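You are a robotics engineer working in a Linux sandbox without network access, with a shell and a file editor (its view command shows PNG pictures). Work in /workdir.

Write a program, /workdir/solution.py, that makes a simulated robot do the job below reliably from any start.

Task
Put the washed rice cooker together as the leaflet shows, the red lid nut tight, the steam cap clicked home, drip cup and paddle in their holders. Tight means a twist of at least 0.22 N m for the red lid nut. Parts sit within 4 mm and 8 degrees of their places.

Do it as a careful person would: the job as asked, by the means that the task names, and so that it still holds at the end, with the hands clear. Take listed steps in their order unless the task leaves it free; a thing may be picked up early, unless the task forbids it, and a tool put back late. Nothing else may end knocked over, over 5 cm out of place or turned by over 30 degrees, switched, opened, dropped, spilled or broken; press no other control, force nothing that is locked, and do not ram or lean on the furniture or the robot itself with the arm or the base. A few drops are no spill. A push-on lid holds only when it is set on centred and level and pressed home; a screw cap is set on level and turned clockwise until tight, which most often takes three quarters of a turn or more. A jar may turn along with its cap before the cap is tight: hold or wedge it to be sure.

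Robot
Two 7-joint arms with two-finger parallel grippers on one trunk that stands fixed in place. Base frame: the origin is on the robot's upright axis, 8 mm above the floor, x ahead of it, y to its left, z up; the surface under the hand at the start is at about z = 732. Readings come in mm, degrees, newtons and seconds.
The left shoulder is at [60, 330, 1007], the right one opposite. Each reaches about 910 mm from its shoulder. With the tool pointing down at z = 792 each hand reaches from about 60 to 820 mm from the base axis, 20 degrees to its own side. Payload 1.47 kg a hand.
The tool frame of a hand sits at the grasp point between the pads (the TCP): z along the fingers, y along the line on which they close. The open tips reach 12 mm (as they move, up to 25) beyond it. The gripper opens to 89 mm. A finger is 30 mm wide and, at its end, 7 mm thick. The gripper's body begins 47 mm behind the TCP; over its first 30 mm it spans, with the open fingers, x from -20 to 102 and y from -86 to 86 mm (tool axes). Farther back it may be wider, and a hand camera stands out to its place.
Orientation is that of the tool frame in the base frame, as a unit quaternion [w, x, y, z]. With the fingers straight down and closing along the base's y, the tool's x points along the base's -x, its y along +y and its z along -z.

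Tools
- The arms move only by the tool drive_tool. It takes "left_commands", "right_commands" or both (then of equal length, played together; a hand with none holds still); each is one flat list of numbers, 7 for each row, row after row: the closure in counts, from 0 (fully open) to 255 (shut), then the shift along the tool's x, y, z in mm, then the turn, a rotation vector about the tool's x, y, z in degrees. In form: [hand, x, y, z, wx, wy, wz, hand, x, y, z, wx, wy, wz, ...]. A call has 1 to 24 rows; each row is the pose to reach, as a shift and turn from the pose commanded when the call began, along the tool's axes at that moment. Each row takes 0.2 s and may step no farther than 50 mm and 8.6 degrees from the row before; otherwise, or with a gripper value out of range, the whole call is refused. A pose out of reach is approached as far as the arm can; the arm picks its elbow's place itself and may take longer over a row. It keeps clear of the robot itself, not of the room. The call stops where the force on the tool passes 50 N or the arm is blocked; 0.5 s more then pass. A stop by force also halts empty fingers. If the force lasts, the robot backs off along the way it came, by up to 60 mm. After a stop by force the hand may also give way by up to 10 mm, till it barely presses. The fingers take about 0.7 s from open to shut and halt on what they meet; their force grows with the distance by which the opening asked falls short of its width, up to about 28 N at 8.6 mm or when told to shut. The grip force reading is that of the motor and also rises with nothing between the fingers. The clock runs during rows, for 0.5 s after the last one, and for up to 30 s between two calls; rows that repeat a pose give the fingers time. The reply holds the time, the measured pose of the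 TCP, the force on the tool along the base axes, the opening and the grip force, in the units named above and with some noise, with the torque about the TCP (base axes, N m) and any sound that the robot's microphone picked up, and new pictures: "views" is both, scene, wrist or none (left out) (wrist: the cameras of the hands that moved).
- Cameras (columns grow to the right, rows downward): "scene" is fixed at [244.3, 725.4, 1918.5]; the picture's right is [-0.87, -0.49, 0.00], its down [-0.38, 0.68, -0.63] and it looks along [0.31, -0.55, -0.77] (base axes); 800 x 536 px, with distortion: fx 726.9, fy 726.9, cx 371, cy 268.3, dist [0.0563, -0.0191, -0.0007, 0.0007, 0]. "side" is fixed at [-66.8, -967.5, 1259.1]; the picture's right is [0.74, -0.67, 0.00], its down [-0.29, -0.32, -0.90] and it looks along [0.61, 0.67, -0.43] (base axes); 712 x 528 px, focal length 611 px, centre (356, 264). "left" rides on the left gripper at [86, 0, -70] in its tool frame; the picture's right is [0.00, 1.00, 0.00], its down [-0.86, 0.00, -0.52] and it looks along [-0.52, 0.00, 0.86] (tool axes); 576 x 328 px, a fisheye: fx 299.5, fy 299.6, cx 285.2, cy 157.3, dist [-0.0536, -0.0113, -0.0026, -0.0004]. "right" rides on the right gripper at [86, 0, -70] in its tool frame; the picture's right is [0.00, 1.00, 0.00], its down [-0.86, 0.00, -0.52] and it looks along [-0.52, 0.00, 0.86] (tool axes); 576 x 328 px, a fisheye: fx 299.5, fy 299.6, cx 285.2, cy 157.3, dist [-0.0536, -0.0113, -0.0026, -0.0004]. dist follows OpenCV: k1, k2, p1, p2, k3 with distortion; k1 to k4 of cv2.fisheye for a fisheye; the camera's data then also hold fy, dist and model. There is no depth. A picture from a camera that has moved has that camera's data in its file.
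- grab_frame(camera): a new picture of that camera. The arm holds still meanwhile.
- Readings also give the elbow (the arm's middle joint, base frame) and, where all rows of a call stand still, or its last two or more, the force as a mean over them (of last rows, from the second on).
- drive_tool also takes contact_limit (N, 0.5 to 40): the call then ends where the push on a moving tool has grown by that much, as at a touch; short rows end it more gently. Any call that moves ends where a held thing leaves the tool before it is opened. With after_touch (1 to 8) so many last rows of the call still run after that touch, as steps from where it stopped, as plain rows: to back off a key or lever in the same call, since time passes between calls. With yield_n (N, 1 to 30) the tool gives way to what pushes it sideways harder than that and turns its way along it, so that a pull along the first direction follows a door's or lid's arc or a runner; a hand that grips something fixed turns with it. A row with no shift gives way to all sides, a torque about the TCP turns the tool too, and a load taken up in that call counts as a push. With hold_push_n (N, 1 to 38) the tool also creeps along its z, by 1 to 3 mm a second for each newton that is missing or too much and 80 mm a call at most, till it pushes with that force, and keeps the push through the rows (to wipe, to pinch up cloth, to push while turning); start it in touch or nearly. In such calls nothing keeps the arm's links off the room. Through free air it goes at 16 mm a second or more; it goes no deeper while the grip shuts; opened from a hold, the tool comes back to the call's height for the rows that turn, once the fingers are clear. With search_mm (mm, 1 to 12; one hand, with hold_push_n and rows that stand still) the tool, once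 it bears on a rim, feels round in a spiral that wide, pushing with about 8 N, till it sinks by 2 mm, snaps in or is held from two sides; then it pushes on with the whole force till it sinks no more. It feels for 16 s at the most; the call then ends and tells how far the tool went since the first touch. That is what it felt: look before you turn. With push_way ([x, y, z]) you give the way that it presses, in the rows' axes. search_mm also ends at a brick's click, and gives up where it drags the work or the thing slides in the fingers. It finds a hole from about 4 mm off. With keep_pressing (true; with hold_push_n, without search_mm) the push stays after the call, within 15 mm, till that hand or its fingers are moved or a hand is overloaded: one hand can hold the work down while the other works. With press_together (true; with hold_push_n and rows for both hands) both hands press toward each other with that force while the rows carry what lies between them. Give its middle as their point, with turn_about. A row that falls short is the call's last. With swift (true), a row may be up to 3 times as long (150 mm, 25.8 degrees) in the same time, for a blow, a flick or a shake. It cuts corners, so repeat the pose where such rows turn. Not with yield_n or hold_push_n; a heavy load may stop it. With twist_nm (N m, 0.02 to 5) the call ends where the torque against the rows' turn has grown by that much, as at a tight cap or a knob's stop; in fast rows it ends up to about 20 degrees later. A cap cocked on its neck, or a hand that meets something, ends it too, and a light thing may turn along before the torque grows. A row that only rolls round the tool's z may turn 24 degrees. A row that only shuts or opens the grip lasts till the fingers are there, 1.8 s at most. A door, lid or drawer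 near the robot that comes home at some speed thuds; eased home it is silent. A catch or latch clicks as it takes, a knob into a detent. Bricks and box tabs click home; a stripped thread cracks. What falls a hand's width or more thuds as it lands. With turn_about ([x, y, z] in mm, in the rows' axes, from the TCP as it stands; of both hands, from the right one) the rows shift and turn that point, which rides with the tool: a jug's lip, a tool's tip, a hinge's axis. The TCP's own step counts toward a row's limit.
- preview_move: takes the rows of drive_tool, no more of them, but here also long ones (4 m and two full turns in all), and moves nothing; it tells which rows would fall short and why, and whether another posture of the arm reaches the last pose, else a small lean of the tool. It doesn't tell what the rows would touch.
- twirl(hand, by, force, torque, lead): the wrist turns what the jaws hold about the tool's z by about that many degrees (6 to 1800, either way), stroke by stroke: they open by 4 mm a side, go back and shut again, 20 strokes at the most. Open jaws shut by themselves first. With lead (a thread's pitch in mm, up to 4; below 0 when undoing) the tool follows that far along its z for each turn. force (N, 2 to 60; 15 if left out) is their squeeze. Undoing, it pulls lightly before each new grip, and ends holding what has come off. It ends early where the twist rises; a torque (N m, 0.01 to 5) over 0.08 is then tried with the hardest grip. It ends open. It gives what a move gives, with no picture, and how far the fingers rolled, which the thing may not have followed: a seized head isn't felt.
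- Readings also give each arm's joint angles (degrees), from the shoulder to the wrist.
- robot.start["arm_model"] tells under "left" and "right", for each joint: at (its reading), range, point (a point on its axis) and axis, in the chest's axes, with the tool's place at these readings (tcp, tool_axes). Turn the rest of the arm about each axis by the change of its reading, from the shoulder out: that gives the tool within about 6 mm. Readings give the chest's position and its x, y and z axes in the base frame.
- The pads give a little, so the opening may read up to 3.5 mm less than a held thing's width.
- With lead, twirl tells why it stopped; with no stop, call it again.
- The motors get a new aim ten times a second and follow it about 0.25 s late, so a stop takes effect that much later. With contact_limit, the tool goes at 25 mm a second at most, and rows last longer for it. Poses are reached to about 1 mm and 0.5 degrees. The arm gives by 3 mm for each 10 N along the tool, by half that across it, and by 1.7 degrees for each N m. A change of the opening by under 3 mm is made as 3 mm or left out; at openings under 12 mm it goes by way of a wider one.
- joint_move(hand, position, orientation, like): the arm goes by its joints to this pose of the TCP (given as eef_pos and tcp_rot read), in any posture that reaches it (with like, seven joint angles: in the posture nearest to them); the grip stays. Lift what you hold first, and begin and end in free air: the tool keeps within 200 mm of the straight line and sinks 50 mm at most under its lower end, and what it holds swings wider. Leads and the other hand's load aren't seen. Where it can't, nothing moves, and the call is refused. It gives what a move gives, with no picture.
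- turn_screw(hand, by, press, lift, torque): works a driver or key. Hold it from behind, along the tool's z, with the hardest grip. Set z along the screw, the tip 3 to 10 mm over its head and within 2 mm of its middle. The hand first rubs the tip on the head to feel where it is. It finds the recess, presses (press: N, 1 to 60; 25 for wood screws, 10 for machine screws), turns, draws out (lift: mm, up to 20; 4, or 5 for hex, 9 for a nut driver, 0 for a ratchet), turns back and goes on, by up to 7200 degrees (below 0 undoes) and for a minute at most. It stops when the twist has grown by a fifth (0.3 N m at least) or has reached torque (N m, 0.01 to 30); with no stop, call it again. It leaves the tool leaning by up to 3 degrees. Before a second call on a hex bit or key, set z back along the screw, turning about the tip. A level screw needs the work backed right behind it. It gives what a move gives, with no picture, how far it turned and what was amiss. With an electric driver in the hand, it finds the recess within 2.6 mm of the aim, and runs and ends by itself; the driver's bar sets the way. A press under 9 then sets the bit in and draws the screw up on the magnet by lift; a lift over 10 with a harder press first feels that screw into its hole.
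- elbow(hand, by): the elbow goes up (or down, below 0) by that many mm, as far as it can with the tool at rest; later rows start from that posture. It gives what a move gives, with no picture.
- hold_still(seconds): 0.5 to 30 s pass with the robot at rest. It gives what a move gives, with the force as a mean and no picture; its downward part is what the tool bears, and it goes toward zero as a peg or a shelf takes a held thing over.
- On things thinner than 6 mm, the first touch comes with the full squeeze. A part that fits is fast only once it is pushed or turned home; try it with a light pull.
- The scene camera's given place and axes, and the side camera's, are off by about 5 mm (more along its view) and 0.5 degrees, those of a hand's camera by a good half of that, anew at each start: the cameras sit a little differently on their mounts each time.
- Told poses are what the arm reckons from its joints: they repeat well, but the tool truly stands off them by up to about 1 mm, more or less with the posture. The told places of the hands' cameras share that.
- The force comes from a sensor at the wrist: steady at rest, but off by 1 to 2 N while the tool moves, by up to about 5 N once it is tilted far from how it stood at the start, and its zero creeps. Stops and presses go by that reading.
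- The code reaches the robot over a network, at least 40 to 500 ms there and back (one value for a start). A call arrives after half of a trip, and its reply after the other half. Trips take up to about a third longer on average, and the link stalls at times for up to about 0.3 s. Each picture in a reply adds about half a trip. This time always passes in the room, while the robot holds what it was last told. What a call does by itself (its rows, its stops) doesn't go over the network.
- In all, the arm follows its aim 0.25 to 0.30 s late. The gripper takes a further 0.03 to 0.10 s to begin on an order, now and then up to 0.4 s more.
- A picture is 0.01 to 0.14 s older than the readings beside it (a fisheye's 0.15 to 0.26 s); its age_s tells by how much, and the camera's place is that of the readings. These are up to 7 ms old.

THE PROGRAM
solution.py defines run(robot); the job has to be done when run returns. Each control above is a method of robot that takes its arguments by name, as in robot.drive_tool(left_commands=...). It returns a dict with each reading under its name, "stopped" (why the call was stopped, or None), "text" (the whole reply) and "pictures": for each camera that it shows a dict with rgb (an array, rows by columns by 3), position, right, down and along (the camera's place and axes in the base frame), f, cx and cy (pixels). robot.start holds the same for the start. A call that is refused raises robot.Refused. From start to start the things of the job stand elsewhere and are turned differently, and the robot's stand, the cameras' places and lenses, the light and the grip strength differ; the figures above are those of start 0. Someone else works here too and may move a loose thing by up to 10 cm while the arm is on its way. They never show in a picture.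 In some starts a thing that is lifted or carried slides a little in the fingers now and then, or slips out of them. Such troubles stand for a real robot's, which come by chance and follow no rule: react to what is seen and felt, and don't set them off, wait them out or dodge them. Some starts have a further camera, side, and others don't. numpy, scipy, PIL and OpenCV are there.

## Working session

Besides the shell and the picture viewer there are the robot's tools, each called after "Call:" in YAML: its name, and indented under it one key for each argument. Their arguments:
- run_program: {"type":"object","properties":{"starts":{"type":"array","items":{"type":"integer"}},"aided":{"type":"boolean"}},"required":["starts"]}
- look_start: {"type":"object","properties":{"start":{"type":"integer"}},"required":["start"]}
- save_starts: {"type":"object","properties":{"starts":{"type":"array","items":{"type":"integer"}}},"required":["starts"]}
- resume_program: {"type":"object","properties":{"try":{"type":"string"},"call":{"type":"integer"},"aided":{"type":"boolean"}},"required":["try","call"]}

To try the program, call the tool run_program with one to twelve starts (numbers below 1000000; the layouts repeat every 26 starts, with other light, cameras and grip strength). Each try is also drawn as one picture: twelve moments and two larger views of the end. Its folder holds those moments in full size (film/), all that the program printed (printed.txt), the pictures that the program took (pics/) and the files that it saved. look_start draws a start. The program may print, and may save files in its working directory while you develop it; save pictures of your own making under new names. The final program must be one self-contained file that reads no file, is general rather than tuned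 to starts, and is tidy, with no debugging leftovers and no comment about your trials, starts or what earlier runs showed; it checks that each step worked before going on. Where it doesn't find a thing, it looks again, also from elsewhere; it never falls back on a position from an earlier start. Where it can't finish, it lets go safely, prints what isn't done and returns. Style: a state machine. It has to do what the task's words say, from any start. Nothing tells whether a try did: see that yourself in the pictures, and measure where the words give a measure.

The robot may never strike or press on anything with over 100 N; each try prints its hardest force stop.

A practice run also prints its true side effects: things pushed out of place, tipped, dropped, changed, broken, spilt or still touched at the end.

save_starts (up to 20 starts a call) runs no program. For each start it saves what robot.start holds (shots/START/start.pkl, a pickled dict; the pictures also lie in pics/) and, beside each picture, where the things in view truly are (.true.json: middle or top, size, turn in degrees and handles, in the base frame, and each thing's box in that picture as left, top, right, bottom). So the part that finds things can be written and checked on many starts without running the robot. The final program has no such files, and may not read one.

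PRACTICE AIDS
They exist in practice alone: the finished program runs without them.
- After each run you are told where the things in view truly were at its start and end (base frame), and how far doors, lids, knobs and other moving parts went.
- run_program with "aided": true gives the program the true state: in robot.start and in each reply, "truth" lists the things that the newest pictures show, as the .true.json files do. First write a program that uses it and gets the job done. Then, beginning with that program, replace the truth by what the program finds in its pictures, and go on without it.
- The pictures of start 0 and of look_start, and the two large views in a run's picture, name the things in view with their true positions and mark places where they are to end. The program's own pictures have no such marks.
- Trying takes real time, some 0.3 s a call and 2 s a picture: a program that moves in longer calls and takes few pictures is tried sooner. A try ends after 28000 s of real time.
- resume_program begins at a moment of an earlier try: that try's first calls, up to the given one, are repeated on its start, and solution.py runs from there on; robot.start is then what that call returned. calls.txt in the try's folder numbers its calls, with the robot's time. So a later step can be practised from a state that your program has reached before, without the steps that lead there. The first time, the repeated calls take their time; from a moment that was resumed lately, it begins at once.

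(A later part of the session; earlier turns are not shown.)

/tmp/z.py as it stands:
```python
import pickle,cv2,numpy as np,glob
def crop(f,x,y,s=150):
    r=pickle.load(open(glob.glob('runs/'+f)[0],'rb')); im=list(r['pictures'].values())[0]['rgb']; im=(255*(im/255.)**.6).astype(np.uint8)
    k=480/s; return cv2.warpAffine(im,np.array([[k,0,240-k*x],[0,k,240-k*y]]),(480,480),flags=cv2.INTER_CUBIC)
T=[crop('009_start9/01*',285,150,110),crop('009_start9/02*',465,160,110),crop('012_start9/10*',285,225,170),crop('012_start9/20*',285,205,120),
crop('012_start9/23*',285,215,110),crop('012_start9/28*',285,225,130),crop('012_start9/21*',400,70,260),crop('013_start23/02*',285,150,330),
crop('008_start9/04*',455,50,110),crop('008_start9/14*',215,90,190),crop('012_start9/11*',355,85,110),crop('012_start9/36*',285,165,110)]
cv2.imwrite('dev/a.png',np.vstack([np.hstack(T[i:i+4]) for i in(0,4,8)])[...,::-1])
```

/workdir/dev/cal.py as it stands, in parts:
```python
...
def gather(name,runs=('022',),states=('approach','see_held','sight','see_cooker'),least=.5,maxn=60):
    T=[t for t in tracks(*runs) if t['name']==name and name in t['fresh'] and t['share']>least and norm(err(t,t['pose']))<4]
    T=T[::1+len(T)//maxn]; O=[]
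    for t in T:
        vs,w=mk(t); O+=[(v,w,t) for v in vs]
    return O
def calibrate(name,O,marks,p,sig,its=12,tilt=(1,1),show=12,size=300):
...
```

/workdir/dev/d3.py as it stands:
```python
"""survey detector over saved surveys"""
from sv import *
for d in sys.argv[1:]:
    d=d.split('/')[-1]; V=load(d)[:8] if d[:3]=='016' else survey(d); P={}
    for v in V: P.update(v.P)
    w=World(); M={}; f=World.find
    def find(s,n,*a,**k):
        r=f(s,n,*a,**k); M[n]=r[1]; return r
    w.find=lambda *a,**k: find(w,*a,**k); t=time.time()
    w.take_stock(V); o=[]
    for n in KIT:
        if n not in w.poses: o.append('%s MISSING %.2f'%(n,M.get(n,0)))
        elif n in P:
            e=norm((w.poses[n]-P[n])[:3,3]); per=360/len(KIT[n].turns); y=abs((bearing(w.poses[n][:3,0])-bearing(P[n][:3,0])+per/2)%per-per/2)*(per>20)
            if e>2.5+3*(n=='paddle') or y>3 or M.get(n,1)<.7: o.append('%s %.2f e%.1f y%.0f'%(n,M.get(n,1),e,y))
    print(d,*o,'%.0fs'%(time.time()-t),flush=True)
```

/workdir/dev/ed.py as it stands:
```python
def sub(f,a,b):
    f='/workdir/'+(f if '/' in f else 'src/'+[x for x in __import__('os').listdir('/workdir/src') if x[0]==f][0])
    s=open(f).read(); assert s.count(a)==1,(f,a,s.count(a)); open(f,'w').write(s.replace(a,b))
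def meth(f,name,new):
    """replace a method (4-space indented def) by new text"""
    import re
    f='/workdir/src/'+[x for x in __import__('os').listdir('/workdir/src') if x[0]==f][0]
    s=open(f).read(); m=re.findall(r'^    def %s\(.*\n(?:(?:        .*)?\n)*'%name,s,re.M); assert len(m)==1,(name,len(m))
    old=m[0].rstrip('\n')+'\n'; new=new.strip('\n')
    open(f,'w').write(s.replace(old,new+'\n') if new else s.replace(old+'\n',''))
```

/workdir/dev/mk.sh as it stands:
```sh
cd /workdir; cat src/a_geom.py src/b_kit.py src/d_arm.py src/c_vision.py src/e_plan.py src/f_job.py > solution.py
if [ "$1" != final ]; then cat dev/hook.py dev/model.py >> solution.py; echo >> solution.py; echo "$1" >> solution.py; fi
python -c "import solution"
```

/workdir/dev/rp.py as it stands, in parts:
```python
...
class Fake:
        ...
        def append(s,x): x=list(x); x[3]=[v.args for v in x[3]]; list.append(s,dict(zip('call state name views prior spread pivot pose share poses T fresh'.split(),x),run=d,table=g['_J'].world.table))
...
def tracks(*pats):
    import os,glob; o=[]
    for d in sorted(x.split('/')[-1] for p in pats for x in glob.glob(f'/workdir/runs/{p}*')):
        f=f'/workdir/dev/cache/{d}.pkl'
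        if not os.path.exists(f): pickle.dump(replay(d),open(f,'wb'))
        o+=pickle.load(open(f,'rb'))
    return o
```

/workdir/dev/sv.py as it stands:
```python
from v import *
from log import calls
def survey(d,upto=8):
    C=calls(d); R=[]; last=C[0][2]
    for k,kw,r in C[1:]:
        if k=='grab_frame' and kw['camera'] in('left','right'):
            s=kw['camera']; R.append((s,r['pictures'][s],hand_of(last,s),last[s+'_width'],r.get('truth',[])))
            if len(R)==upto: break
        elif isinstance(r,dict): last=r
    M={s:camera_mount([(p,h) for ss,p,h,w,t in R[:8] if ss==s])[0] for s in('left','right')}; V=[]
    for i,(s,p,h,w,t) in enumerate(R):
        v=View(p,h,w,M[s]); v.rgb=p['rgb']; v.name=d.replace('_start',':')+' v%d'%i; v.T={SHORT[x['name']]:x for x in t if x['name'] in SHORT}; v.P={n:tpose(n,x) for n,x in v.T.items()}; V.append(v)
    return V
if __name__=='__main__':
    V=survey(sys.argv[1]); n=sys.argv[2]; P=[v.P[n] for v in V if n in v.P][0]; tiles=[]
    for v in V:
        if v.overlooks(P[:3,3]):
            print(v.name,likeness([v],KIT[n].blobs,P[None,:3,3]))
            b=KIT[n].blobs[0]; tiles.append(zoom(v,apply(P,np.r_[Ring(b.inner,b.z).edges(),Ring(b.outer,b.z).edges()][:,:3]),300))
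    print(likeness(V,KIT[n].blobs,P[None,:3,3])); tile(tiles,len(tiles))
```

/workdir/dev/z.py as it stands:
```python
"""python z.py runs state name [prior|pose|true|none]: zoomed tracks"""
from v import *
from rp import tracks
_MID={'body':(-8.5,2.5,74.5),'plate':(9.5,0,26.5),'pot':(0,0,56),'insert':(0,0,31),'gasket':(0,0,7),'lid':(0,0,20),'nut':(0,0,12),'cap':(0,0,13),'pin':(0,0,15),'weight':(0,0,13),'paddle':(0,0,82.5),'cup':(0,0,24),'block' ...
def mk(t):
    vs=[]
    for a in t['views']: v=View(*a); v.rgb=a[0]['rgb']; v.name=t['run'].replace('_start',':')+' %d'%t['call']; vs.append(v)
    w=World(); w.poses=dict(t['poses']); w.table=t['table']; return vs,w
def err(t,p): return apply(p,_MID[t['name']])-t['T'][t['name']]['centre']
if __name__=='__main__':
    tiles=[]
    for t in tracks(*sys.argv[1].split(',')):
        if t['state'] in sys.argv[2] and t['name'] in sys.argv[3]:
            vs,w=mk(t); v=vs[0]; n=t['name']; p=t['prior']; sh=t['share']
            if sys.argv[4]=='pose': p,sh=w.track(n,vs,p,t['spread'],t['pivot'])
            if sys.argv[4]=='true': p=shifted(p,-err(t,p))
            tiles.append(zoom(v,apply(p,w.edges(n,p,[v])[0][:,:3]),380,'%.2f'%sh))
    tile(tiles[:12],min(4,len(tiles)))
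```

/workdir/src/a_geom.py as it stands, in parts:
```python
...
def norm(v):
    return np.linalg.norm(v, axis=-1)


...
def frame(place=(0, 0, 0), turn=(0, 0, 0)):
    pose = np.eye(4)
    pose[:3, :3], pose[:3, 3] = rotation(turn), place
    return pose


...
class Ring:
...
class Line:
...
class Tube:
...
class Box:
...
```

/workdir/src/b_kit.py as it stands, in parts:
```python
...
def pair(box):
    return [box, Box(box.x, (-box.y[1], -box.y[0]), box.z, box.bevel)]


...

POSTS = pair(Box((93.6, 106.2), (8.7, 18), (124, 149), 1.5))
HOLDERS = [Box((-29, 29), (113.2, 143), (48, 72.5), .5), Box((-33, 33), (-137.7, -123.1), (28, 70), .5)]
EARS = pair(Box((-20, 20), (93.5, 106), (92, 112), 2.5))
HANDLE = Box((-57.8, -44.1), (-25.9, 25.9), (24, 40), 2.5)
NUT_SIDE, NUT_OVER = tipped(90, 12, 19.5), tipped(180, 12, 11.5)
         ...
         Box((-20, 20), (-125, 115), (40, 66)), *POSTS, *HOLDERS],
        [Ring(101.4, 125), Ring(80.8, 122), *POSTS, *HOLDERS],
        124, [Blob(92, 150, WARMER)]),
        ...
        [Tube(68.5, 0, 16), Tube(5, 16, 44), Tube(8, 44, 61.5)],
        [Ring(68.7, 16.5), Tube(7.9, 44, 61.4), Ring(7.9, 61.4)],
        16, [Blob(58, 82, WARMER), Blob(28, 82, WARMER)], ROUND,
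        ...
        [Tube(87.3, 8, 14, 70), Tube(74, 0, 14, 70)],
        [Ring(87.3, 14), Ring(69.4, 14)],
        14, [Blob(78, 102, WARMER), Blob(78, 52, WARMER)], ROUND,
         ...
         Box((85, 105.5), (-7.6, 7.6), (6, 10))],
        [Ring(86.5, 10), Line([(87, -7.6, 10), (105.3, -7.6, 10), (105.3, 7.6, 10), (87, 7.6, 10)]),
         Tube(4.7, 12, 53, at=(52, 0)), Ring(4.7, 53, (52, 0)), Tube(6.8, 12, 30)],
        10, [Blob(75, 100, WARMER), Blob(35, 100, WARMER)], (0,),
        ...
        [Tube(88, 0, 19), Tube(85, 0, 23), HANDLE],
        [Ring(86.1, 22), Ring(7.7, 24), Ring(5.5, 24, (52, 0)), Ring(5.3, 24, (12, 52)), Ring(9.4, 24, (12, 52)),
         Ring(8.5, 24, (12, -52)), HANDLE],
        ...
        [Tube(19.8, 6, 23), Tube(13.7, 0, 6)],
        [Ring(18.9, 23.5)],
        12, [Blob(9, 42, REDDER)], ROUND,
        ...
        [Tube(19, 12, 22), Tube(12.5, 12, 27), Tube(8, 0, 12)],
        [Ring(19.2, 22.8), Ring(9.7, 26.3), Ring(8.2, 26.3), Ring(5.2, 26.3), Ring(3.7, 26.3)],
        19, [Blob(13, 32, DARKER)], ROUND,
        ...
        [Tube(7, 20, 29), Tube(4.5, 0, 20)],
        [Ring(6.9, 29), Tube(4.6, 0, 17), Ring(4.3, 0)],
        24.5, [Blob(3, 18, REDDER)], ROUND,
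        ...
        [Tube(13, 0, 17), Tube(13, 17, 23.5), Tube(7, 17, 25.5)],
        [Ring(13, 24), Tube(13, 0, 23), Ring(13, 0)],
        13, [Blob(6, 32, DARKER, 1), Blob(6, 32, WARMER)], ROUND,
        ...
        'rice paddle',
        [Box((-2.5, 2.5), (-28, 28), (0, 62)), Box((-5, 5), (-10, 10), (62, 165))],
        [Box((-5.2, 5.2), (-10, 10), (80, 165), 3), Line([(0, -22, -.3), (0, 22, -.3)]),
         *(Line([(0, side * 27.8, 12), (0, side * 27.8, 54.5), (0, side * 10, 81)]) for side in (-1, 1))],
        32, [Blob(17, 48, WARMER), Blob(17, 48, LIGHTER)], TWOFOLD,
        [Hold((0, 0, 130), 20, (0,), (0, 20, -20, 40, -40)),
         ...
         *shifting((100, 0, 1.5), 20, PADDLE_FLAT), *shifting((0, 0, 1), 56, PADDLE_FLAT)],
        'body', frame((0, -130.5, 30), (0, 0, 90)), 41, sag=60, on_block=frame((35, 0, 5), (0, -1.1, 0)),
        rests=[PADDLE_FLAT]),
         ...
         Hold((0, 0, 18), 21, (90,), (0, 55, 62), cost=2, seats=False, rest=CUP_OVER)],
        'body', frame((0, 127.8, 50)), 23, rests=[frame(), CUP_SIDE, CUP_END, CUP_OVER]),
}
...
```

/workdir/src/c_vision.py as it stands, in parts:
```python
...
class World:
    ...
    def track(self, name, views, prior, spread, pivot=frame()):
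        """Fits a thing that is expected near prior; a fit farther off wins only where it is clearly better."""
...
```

View /workdir/dev/a.png

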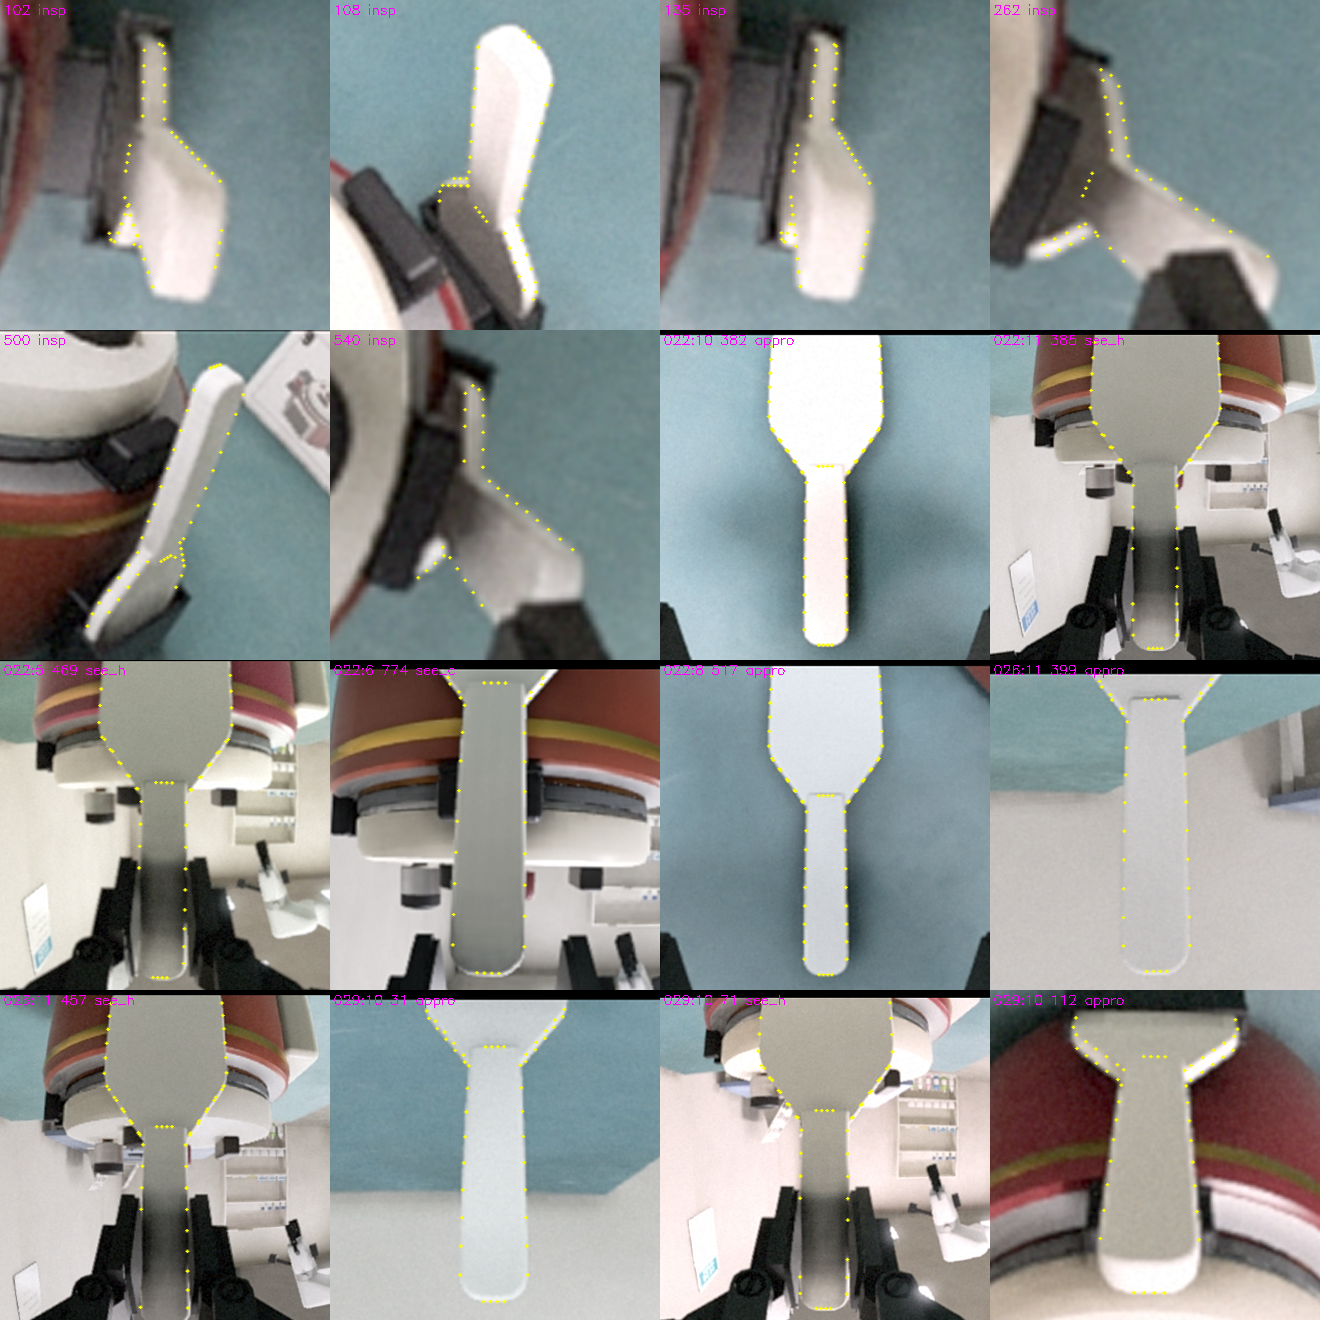

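```bash
cd /workdir/dev; python - <<'E'
from ed import *
sub('b',"""        [Box((-2.5, 2.5), (-28, 28), (0, 62)), Box((-5, 5), (-10, 10), (62, 165))],
        [Box((-5.2, 5.2), (-10, 10), (80, 165), 3), Line([(0, -22, -.3), (0, 22, -.3)]),
         *(Line([(0, side * 27.8, 12), (0, side * 27.8, 54.5), (0, side * 10, 81)]) for side in (-1, 1))],
""","""        [Box((-2.6, 2.6), (-27.5, 27.5), (0, 55)), Box((-2.6, 2.6), (-18, 18), (55, 68)),
         Box((-4.5, 4.5), (-8.8, 8.8), (68, 164.5))],
        [Box((-4.6, 4.6), (-10.6, 10.6), (80, 160), .8, draft=(0, .022), ways=(2,)),
         Box((-4.6, 4.6), (-7, 7), (76, 164.6), .8, ways=(1,)), Line([(0, -20, -.4), (0, 20, -.4)]),
         Box((-3.2, 3.2), (-27.7, 27.7), (8, 54.6), 1, ways=(2,)),
         *(Line([(x, side * 27.8, 54.6), (x, side * 9.5, 81)]) for side in (-1, 1) for x in (-2.7, 2.7))],
""")
E
cat > h7.py <<'E'
from cal import *
import shutil
M={'nut':(lambda p:[Ring(p[0],p[1])],[18.9,23.5]),
'pin':(lambda p:[Ring(p[0],p[1]),Tube(p[2],0,17),Ring(p[3],p[4])],[6.9,29,4.6,4.3,0]),
'weight':(lambda p:[Ring(p[0],p[1]),Tube(p[2],0,23),Ring(p[3],p[4])],[13,24,13,13,0]),
'cap':(lambda p:[Ring(p[0],p[1]),*(Ring(r,p[6]) for r in p[2:6])],[19.2,22.8,9.7,8.2,5.2,3.7,26.3]),
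}
ims=[]
for n,(f,p) in M.items():
    print(n); calibrate(n,gather(n,maxn=40),f,p,[1]*len(p),its=8,size=200,show=8,tilt=(1,1)); im=cv2.imread('a.png'); ims.append(np.hstack([im[:200],im[200:]]))
cv2.imwrite('a.png',np.vstack(ims))
E
python h7.py
```

```text
nut
[18.9, 23.5] res 0.29 share [0.67 0.81]
[19.09, 23.24] res 0.29 share [0.76 0.86]
[19.05, 23.25] res 0.21 share [0.75 0.88]
sd [0.05 0.38] 20
pin
[6.9, 29.0, 4.6, 4.3, 0.0] res 0.58 share [0.48 0.72]
[7.03, 29.37, 4.6, 4.37, -0.18] res 0.48 share [0.62 0.82]
[7.12, 28.73, 4.6, 4.56, 0.07] res 0.33 share [0.63 0.8 ]
sd [0.04 0.58 1.   0.17 0.86] 25
weight
[13.0, 24.0, 13.0, 13.0, 0.0] res 0.42 share [0.32 0.76]
[13.07, 24.1, 12.61, 12.5, -0.03] res 0.3 share [0.51 0.86]
[13.08, 23.89, 12.68, 12.84, 0.2] res 0.22 share [0.63 0.84]
sd [0.04 0.44 0.06 0.07 0.62] 28
cap
[19.2, 22.8, 9.7, 8.2, 5.2, 3.7, 26.3] res 0.16 share [0.62 0.99]
[19.1, 22.48, 9.66, 8.2, 5.18, 3.7, 26.25] res 0.13 share [0.93 0.99]
[19.1, 22.51, 9.66, 8.2, 5.18, 3.7, 26.24] res 0.1 share [0.96 1.  ]
sd [0.06 0.46 0.03 0.03 0.02 0.02 0.45] 27
```

View /workdir/dev/a.png

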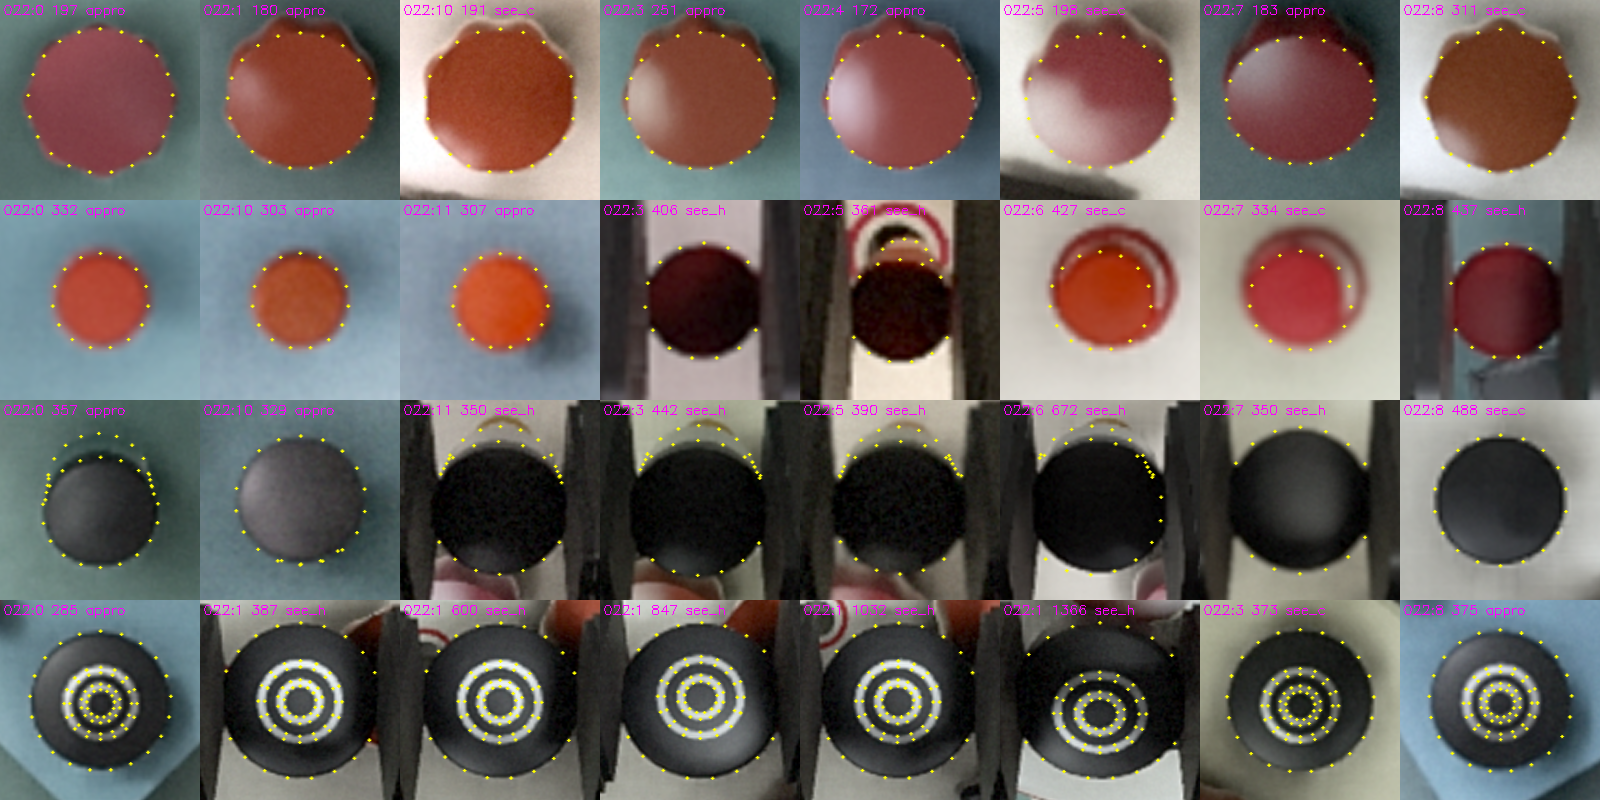

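```bash
cd /workdir/dev; python - <<'E'
from ed import *
sub('b',"[Ring(18.9, 23.5)]","[Ring(19.05, 23.3)]")
sub('b',"[Ring(6.9, 29), Tube(4.6, 0, 17), Ring(4.3, 0)]","[Ring(7.1, 28.7), Tube(4.6, 0, 17), Ring(4.5, 0)]")
sub('b',"[Ring(13, 24), Tube(13, 0, 23), Ring(13, 0)]","[Ring(13.1, 23.9), Tube(12.8, 0, 23), Ring(12.85, .2)]")
sub('b',"[Ring(19.2, 22.8), Ring(9.7, 26.3)","[Ring(19.1, 22.5), Ring(9.7, 26.3)")
E
cat > h8.py <<'E'
from cal import *
M={'body':(lambda p:[Ring(p[0],p[1]),Ring(p[2],p[3]),*pair(Box(tuple(p[4:6]),tuple(p[6:8]),(124,p[8]),1.5)),Box((-p[9],p[9]),tuple(p[10:12]),tuple(p[12:14]),.5),Box((-p[14],p[14]),tuple(p[15:17]),tuple(p[17:19]),.5)],[101.4,125,80.8,122,93.6,106.2,8.7,18,149,29,113.2,143,48,72.5,33,-137.7,-123.1,28,70]),
'pot':(lambda p:[Ring(p[0],p[1]),Ring(p[2],p[3]),*pair(Box((-p[4],p[4]),tuple(p[5:7]),tuple(p[7:9]),2.5))],[87.9,94.3,75.4,94.3,20,93.5,106,92,112]),
'insert':(lambda p:[Ring(p[0],p[1]),Tube(p[2],44,61.4),Ring(p[3],p[4])],[68.7,16.5,7.9,7.9,61.4]),
'gasket':(lambda p:[Ring(p[0],p[1]),Ring(p[2],p[3])],[87.3,14,69.4,14]),
'plate':(lambda p:[Ring(p[0],p[1]),Line([(87,-p[2],10),(p[3],-p[2],10),(p[3],p[2],10),(87,p[2],10)]),Tube(p[4],12,53,at=(52,0)),Ring(p[5],p[6],(52,0)),Tube(p[7],12,30)],[86.5,10,7.6,105.3,4.7,4.7,53,6.8]),
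'lid':(lambda p:[Ring(p[0],p[1]),Ring(p[2],24),Ring(p[3],24,(52,0)),Ring(p[4],24,(12,52)),Ring(p[5],24,(12,52)),Ring(p[6],24,(12,-52)),Box(tuple(p[7:9]),(-p[9],p[9]),(24,p[10]),2.5)],[86.1,22,7.7,5.5,5.3,9.4,8.5,-57.8,-44.1,25.9,40]),
}
for n,(f,p) in M.items():
    print(n); calibrate(n,gather(n,maxn=50 if n=='body' else 30),f,p,[1]*len(p),its=8,show=0,tilt=(1,1))
E
python h8.py | grep -v '^sd' | awk 'NR%4!=3'
```

```text
body
[101.4, 125.0, 80.8, 122.0, 93.6, 106.2, 8.7, 18.0, 149.0, 29.0, 113.2, 143.0, 48.0, 72.5, 33.0, -137.7, -123.1, 28.0, 70.0] res 0.28 share [0.66 0.87]
[101.77, 125.42, 80.97, 121.18, 93.92, 106.75, 8.78, 18.04, 149.2, 28.95, 112.96, 142.95, 46.57, 75.13, 33.18, -137.68, -122.2, 27.74, 70.5] res 0.13 share [0.75 0.87]
pot
[87.9, 94.3, 75.4, 94.3, 20.0, 93.5, 106.0, 92.0, 112.0] res 0.24 share [0.75 0.89]
[87.88, 94.28, 75.35, 94.29, 19.94, 93.0, 105.89, 92.84, 111.92] res 0.13 share [0.82 0.91]
insert
[68.7, 16.5, 7.9, 7.9, 61.4] res 0.19 share [0.8  0.93]
[68.73, 16.39, 7.91, 8.05, 60.43] res 0.15 share [0.87 0.94]
gasket
[87.3, 14.0, 69.4, 14.0] res 0.47 share [0.55 0.82]
[87.69, 13.44, 69.91, 12.24] res 0.17 share [0.85 0.9 ]
plate
[86.5, 10.0, 7.6, 105.3, 4.7, 4.7, 53.0, 6.8] res 0.3 share [0.69 0.82]
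[87.02, 9.15, 7.63, 105.54, 4.73, 4.8, 52.18, 6.97] res 0.17 share [0.75 0.87]
lid
[86.1, 22.0, 7.7, 5.5, 5.3, 9.4, 8.5, -57.8, -44.1, 25.9, 40.0] res 0.29 share [0.67 0.86]
[86.24, 21.88, 7.76, 5.52, 5.41, 9.42, 8.55, -58.04, -44.26, 25.93, 39.72] res 0.16 share [0.79 0.92]
```

```bash
cd /workdir/dev; python - <<'E'
from ed import *
sub('b',"Box((93.6, 106.2), (8.7, 18), (124, 149), 1.5)","Box((93.9, 106.7), (8.8, 18), (124, 149.2), 1.5)")
sub('b',"[Box((-29, 29), (113.2, 143), (48, 72.5), .5), Box((-33, 33), (-137.7, -123.1), (28, 70), .5)]","[Box((-29, 29), (113, 143), (46.7, 75), .5), Box((-33.2, 33.2), (-137.8, -122.2), (27.7, 70.5), .5)]")
sub('b',"Box((-20, 20), (93.5, 106), (92, 112), 2.5)","Box((-20, 20), (93, 105.9), (92.8, 112), 2.5)")
sub('b',"Box((-57.8, -44.1), (-25.9, 25.9), (24, 40), 2.5)","Box((-58, -44.2), (-25.9, 25.9), (24, 39.8), 2.5)")
sub('b',"[Ring(101.4, 125), Ring(80.8, 122),","[Ring(101.8, 125.4), Ring(80.95, 121.2),")
sub('b',"Tube(7.9, 44, 61.4), Ring(7.9, 61.4)","Tube(7.9, 44, 60.5), Ring(8.05, 60.5)")
sub('b',"[Ring(87.3, 14), Ring(69.4, 14)]","[Ring(87.7, 13.4), Ring(69.9, 12.3)]")
sub('b',"[Ring(86.5, 10), Line([(87, -7.6, 10), (105.3, -7.6, 10), (105.3, 7.6, 10), (87, 7.6, 10)]),","[Ring(87, 9.2), Line([(87, -7.6, 10), (105.5, -7.6, 10), (105.5, 7.6, 10), (87, 7.6, 10)]),")
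sub('b',"Ring(4.7, 53, (52, 0)), Tube(6.8, 12, 30)","Ring(4.8, 52.2, (52, 0)), Tube(7, 12, 30)")
sub('b',"Ring(86.1, 22), Ring(7.7, 24), Ring(5.5, 24, (52, 0)), Ring(5.3, 24, (12, 52))","Ring(86.2, 22), Ring(7.8, 24), Ring(5.5, 24, (52, 0)), Ring(5.4, 24, (12, 52))")
sub('b',"frame((0, -130.5, 30)","frame((0, -130, 30)")
sub('b',"frame((0, 127.8, 50)), 23","frame((0, 128, 50)), 25")
E
cat > h9.py <<'E'
"""re-track logged tracks with the present model: error statistics"""
from z import *
import collections
S=collections.defaultdict(list)
for d in sys.argv[1:]:
  for r in sorted(glob.glob('/workdir/runs/%s*'%d)):
    seen=collections.Counter()
    for t in tracks(r.split('/')[-1]+'$'*0):
        n=t['name']; key=(n,t['state']); seen[key]+=1
        if t['run']!=r.split('/')[-1] or seen[key]>(6 if n=='body' else 2) or n not in t['fresh'] or norm(err(t,t['prior']))>5: continue
        vs,w=mk(t); p,sh=w.track(n,vs,t['prior'],t['spread'],t['pivot']); e=err(t,p); o=err(t,t['pose'])
        S[key].append([sh,t['share'],norm(e[:2]),norm(o[:2]),e[2],o[2]])
for k in sorted(S):
    a=np.array(S[k]); print('%-7s %-10s n%2d share p10 %.2f/%.2f med %.2f/%.2f  xy rms %.1f/%.1f max %.1f/%.1f z %.1f/%.1f'%(*k,len(a),*np.percentile(a[:,:2],10,axis=0),*np.median(a[:,:2],0),*np.sqrt((a[:,2:4]**2).mean(0)),*a[:,2:4].max(0),*a[:,4:].mean(0)))
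E
python h9.py 022; python d3.py 2>&1 | tail -26 | cut -c1-170
```

```text
body    see_cooker n65 share p10 0.67/0.66 med 0.94/0.92  xy rms 0.9/1.1 max 3.6/3.9 z 0.0/0.6
cap     approach   n12 share p10 0.99/0.99 med 1.00/1.00  xy rms 1.0/1.2 max 2.5/3.1 z 0.1/-0.1
cap     see_cooker n 8 share p10 0.98/0.99 med 1.00/1.00  xy rms 1.1/1.1 max 2.5/2.5 z 0.4/0.2
cap     see_held   n11 share p10 0.89/0.91 med 0.96/0.96  xy rms 0.8/0.7 max 1.8/1.7 z -0.1/-0.4
cup     approach   n11 share p10 0.68/0.74 med 0.89/0.78  xy rms 1.0/0.8 max 2.1/1.7 z -0.0/-0.3
cup     see_cooker n 7 share p10 0.91/0.74 med 0.98/0.80  xy rms 0.9/0.9 max 2.0/2.2 z -0.3/-0.5
cup     see_held   n 9 share p10 0.71/0.70 med 0.81/0.78  xy rms 0.8/2.0 max 1.5/3.1 z -0.1/-1.6
gasket  approach   n12 share p10 0.91/0.88 med 0.94/0.93  xy rms 0.7/1.1 max 1.1/1.5 z 0.0/-0.2
gasket  see_cooker n20 share p10 0.00/0.00 med 0.42/0.40  xy rms 0.8/0.8 max 1.8/1.8 z 0.1/-0.1
gasket  see_held   n 9 share p10 0.84/0.67 med 0.89/0.75  xy rms 0.7/0.7 max 1.1/1.3 z -0.3/-0.9
insert  approach   n11 share p10 0.93/0.93 med 0.96/0.94  xy rms 0.8/0.8 max 1.1/1.1 z 0.1/0.1
insert  see_cooker n20 share p10 0.87/0.88 med 0.93/0.94  xy rms 1.2/1.2 max 2.4/2.5 z -0.1/-0.2
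insert  see_held   n10 share p10 0.83/0.82 med 0.87/0.87  xy rms 0.7/0.7 max 1.0/1.1 z 0.3/0.2
lid     approach   n11 share p10 0.90/0.91 med 0.98/0.98  xy rms 0.7/0.7 max 1.1/1.2 z -0.2/-0.0
lid     see_cooker n20 share p10 0.93/0.93 med 0.95/0.94  xy rms 0.7/0.7 max 1.2/1.2 z 0.0/0.1
lid     see_held   n 8 share p10 0.89/0.88 med 0.91/0.91  xy rms 0.7/0.6 max 1.1/1.0 z -0.0/0.0
nut     approach   n10 share p10 0.85/0.85 med 0.93/0.93  xy rms 0.7/0.7 max 1.0/1.0 z -0.1/0.1
nut     see_cooker n20 share p10 0.67/0.67 med 0.74/0.71  xy rms 0.5/0.6 max 0.9/0.9 z 0.0/0.1
nut     see_held   n10 share p10 0.75/0.69 med 0.90/0.87  xy rms 0.7/0.7 max 1.3/1.2 z 0.2/0.5
paddle  approach   n11 share p10 0.76/0.59 med 0.88/0.68  xy rms 1.4/2.5 max 3.3/5.9 z -0.1/-0.1
paddle  see_cooker n 6 share p10 0.56/0.58 med 0.72/0.65  xy rms 1.3/1.0 max 2.3/1.5 z 0.4/0.6
paddle  see_held   n 7 share p10 0.76/0.62 med 0.83/0.69  xy rms 1.0/1.8 max 1.5/2.5 z -0.3/-0.4
pin     approach   n 8 share p10 0.73/0.87 med 0.87/0.93  xy rms 1.1/1.2 max 1.8/2.0 z -0.2/-0.2
pin     see_cooker n 7 share p10 0.60/0.68 med 0.73/0.80  xy rms 1.2/1.5 max 2.3/2.5 z 0.0/0.0
pin     see_held   n 9 share p10 0.70/0.73 med 0.82/0.79  xy rms 1.0/1.1 max 2.2/2.5 z 0.1/0.8
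plate   approach   n11 share p10 0.93/0.92 med 0.98/0.95  xy rms 0.9/1.0 max 1.4/1.5 z -0.2/0.1
plate   see_cooker n20 share p10 0.39/0.30 med 0.61/0.61  xy rms 0.7/0.7 max 1.7/1.4 z -0.0/0.1
plate   see_held   n 9 share p10 0.83/0.83 med 0.88/0.88  xy rms 0.7/0.7 max 1.3/1.3 z -0.1/-0.1
pot     approach   n14 share p10 0.91/0.91 med 0.93/0.93  xy rms 1.2/1.2 max 2.5/2.5 z -0.1/-0.2
pot     see_cooker n20 share p10 0.82/0.85 med 0.87/0.89  xy rms 0.9/0.9 max 2.4/2.3 z 0.0/0.0
pot     see_held   n10 share p10 0.91/0.88 med 0.93/0.91  xy rms 1.0/1.0 max 1.6/1.6 z -0.4/-0.3
weight  approach   n 9 share p10 0.83/0.79 med 0.92/0.88  xy rms 1.0/1.1 max 1.9/1.9 z -0.2/-0.1
weight  see_cooker n 8 share p10 0.75/0.73 med 0.84/0.86  xy rms 1.0/1.0 max 2.3/2.3 z -0.0/0.1
weight  see_held   n 9 share p10 0.70/0.65 med 0.79/0.81  xy rms 0.5/0.6 max 0.8/0.9 z 0.0/0.3
```

```bash
cd /workdir/dev; cat d3.py p1.py | head -60
```

```text
"""survey detector over saved surveys"""
from sv import *
for d in sys.argv[1:]:
    d=d.split('/')[-1]; V=load(d)[:8] if d[:3]=='016' else survey(d); P={}
    for v in V: P.update(v.P)
    w=World(); M={}; f=World.find
    def find(s,n,*a,**k):
        r=f(s,n,*a,**k); M[n]=r[1]; return r
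    w.find=lambda *a,**k: find(w,*a,**k); t=time.time()
    w.take_stock(V); o=[]
    for n in KIT:
        if n not in w.poses: o.append('%s MISSING %.2f'%(n,M.get(n,0)))
        elif n in P:
            e=norm((w.poses[n]-P[n])[:3,3]); per=360/len(KIT[n].turns); y=abs((bearing(w.poses[n][:3,0])-bearing(P[n][:3,0])+per/2)%per-per/2)*(per>20)
            if e>2.5+3*(n=='paddle') or y>3 or M.get(n,1)<.7: o.append('%s %.2f e%.1f y%.0f'%(n,M.get(n,1),e,y))
    print(d,*o,'%.0fs'%(time.time()-t),flush=True)
from v import *
exec(open('/workdir/src/e_plan.py').read())
def world(s):
    st=pickle.load(open(f'/workdir/shots/{s}/start.pkl','rb')); d=things(s)
    w=World(); p=Planner(w,{k:Chain(st,k) for k in('left','right')})
    w.poses={n:tpose(n,d[k]) for n,k in NAMES.items() if k in d}; w.table=w.poses['body'][2,3]
    if 'block' not in w.poses: w.poses['block']=w.poses['paddle']@frame((-35,0,-5))
    p.mark_table(); return w,p
if __name__=='__main__':
  for s in range(int(sys.argv[1]),int(sys.argv[2])):
    w,p=world(s); o=[]; t=time.time()
    for n in ORDER:
        goal=w.seat_of(n)
        if n in sys.argv[3:] or len(sys.argv)==3:
          o.append(n+':')
          for k in range(3):
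            try: m=p.next_move(n,goal,[])
            except Trouble: o[-1]+='--'; break
            o[-1]+=f'{m.side[0]}{(180-tilt_of(m.grip.pose))*np.sign(m.grip.pose[2,0]+1e-6):.0f}'+(f'w{m.grip.hold.width:.0f}h{bearing(m.grip.pose[:3,1])+90:.0f}' if n=='cup' else '')+f'/{m.cost:.0f}'+'!'*int(min(m.pick.joints[5],m.put.joints[5])<10); w.poses[n]=m.put.pose
            if m.final: break
            o[-1]+='>'
        w.poses[n]=goal
    print(s,*o,'%.1f'%(time.time()-t))
```

```bash
cd /workdir/dev; (python d3.py ../runs/016* ../runs/020* ../runs/022* 2>&1 | cut -c1-170) & python p1.py 0 26 pot gasket paddle cup | cut -c1-150 > o1.txt; wait; cat o1.txt
```

```text
016_start100 12s
016_start101 pin 0.67 e2.4 y0 14s
016_start102 body 0.69 e0.2 y1 pin 0.62 e1.6 y0 14s
016_start103 12s
016_start104 pin 0.67 e1.2 y0 12s
016_start106 body 0.68 e0.8 y0 block 1.00 e2.9 y0 pot 0.69 e1.5 y0 cap 1.00 e2.9 y0 pin 0.70 e2.5 y0 weight 0.70 e2.8 y0 13s
016_start108 lid 0.96 e2.7 y0 pin 0.61 e2.0 y0 cup 0.81 e2.7 y1 10s
016_start110 cup 0.68 e1.8 y4 15s
016_start114 pin 0.59 e0.7 y0 cup 0.63 e2.1 y3 14s
016_start116 pin 0.57 e0.8 y0 13s
016_start118 gasket 0.86 e2.8 y0 lid 0.95 e2.8 y0 cup 0.68 e2.6 y0 14s
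016_start119 pin 0.69 e1.9 y0 cup 0.68 e1.9 y1 14s
020_start19 block 1.00 e3.1 y0 pot 0.68 e2.2 y1 insert 0.79 e2.6 y0 gasket 0.92 e3.4 y0 plate 0.92 e3.9 y0 lid 0.95 e3.0 y0 nut 0.78 e2.8 y0 weight 0.63 e1.8 y0 cup 0.80 
020_start2 gasket 0.96 e2.6 y0 plate 0.91 e2.8 y0 lid 0.97 e3.3 y0 pin 0.67 e2.4 y0 cup 0.84 e2.9 y0 9s
020_start23 14s
020_start9 pin 0.69 e2.1 y0 weight 0.65 e1.7 y0 cup 0.70 e0.8 y0 14s
022_start0 pin 0.70 e1.8 y0 14s
022_start1 14s
022_start10 pin 0.70 e2.1 y0 weight 0.63 e1.8 y0 cup 0.66 e2.5 y3 15s
022_start11 pin 0.59 e2.5 y0 11s
022_start12 pin 0.66 e0.8 y0 13s
022_start3 pin 0.60 e2.0 y0 10s
022_start4 block 1.00 e2.6 y0 pot 0.70 e0.7 y1 insert 0.80 e2.6 y0 nut 0.83 e2.6 y0 cap 1.00 e3.2 y0 pin 0.70 e3.2 y0 weight 0.74 e2.6 y0 10s
022_start5 14s
022_start6 body 0.63 e1.6 y0 pot 0.64 e2.3 y0 plate 0.92 e3.4 y0 15s
022_start7 pot 0.83 e2.5 y0 nut 0.90 e2.8 y0 cap 1.00 e2.5 y0 pin 0.66 e2.7 y0 cup 0.67 e0.6 y1 13s
022_start8 pin 0.70 e1.3 y0 cup 0.83 e3.5 y0 12s
022_start9 block 1.00 e2.6 y0 pin 0.65 e2.2 y0 weight 0.62 e2.2 y0 cup 0.69 e1.0 y1 12s
0 pot:l40/7 gasket:r0/1 paddle:r-63/4 cup:r15w50h90/4 3.3
1 pot:l40/6 gasket:r0/1 paddle:l-63/4>r-63/3 cup:r30w22h-0/1>l30w50h90/3 7.8
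2 pot:l40/8 gasket:r0/1 paddle:l-63/5>r-63/2 cup:r30w22h-0/2>r15w50h90/1 8.4
3 pot:l40/7 gasket:r0/1 paddle:l88/7!>r-63/2 cup:r15w50h90/1 4.8
4 pot:l40/8 gasket:r0/1 paddle:l-63/5>r-63/2 cup:r15w50h90/2 4.6
5 pot:l40/7 gasket:r0/1 paddle:l-63/5>r-63/2 cup:r30w22h-0/2>r15w50h90/1 8.3
6 pot:l40/7 gasket:r0/1 paddle:l-63/5>r-63/2 cup:r30w22h-0/1>l0w50h90/1 7.7
7 pot:l40/6 gasket:r0/1 paddle:l-63/5>r-63/2 cup:r10w50h90/1 4.7
8 pot:l40/6 gasket:r0/1 paddle:l-63/5>r-63/2 cup:r30w22h-0/3>r15w50h90/1 7.9
9 pot:l30/7 gasket:r0/1 paddle:l40/5! cup:r30w22h-0/2>l0w50h90/1 6.9
10 pot:l40/7 gasket:r15/1 paddle:l-53/7!>r-63/2 cup:r35w22h-0/3>l15w50h90/3 7.5
11 pot:l40/7 gasket:r0/1 paddle:r-63/3 cup:r30w22h-0/3>r10w50h90/1 5.6
12 pot:l40/7 gasket:r0/1 paddle:r-63/3 cup:r30w22h-0/2>r10w50h90/1 5.8
13 pot:l30/7 gasket:r0/1 paddle:l-63/4>r-63/3 cup:r30w22h-0/2>r0w50h90/1 8.2
14 pot:l40/7 gasket:r15/1 paddle:l-63/4>r-63/3 cup:r45w22h-45/16>l0w50h90/1 7.6
15 pot:l40/8 gasket:r0/1 paddle:l40/5! cup:r45w22h-30/15>l0w50h90/1 6.2
16 pot:l30/7 gasket:r0/1 paddle:l-63/5>r-63/3 cup:r35w22h-0/3>l15w50h90/2 7.5
17 pot:l40/8 gasket:r0/1 paddle:l40/6 cup:r30w22h-0/2>l0w50h90/1 7.3
18 pot:l40/6 gasket:r0/1 paddle:l-63/4>r-63/2 cup:r30w22h-0/2>r10w50h90/1 8.3
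19 pot:l50/9 gasket:r0/1 paddle:l-63/5>r-63/2 cup:r45w22h-0/4>r20w50h90/4 7.7
20 pot:l40/6 gasket:r0/1 paddle:l-63/4>r-63/2 cup:r20w50h90/5 4.5
21 pot:l40/7 gasket:r0/1 paddle:l-63/6>r-63/2 cup:r20w50h90/6 6.8
22 pot:l40/7 gasket:r0/1 paddle:l-63/4>r-63/2 cup:r30w22h-0/2>r15w50h90/1 7.5
23 pot:l40/7 gasket:r0/1 paddle:l-63/5>r-63/2 cup:r30w22h-0/2>l0w50h90/1 8.0
24 pot:l40/6 gasket:r0/1 paddle:l-63/5>r-63/3 cup:r35w22h-0/3>l15w50h90/3 7.6
25 pot:l40/7 gasket:r0/1 paddle:l-63/4>r-63/2 cup:r35w22h-0/3>l15w50h90/2 7.9
```

```bash
cd /workdir; bash dev/mk.sh; rm -rf src_030; cp -r src src_030; df -h . | tail -1; du -sh runs
```

```text
/dev/vda        252G  5.7G   76G   7% /
1.9G	runs
```

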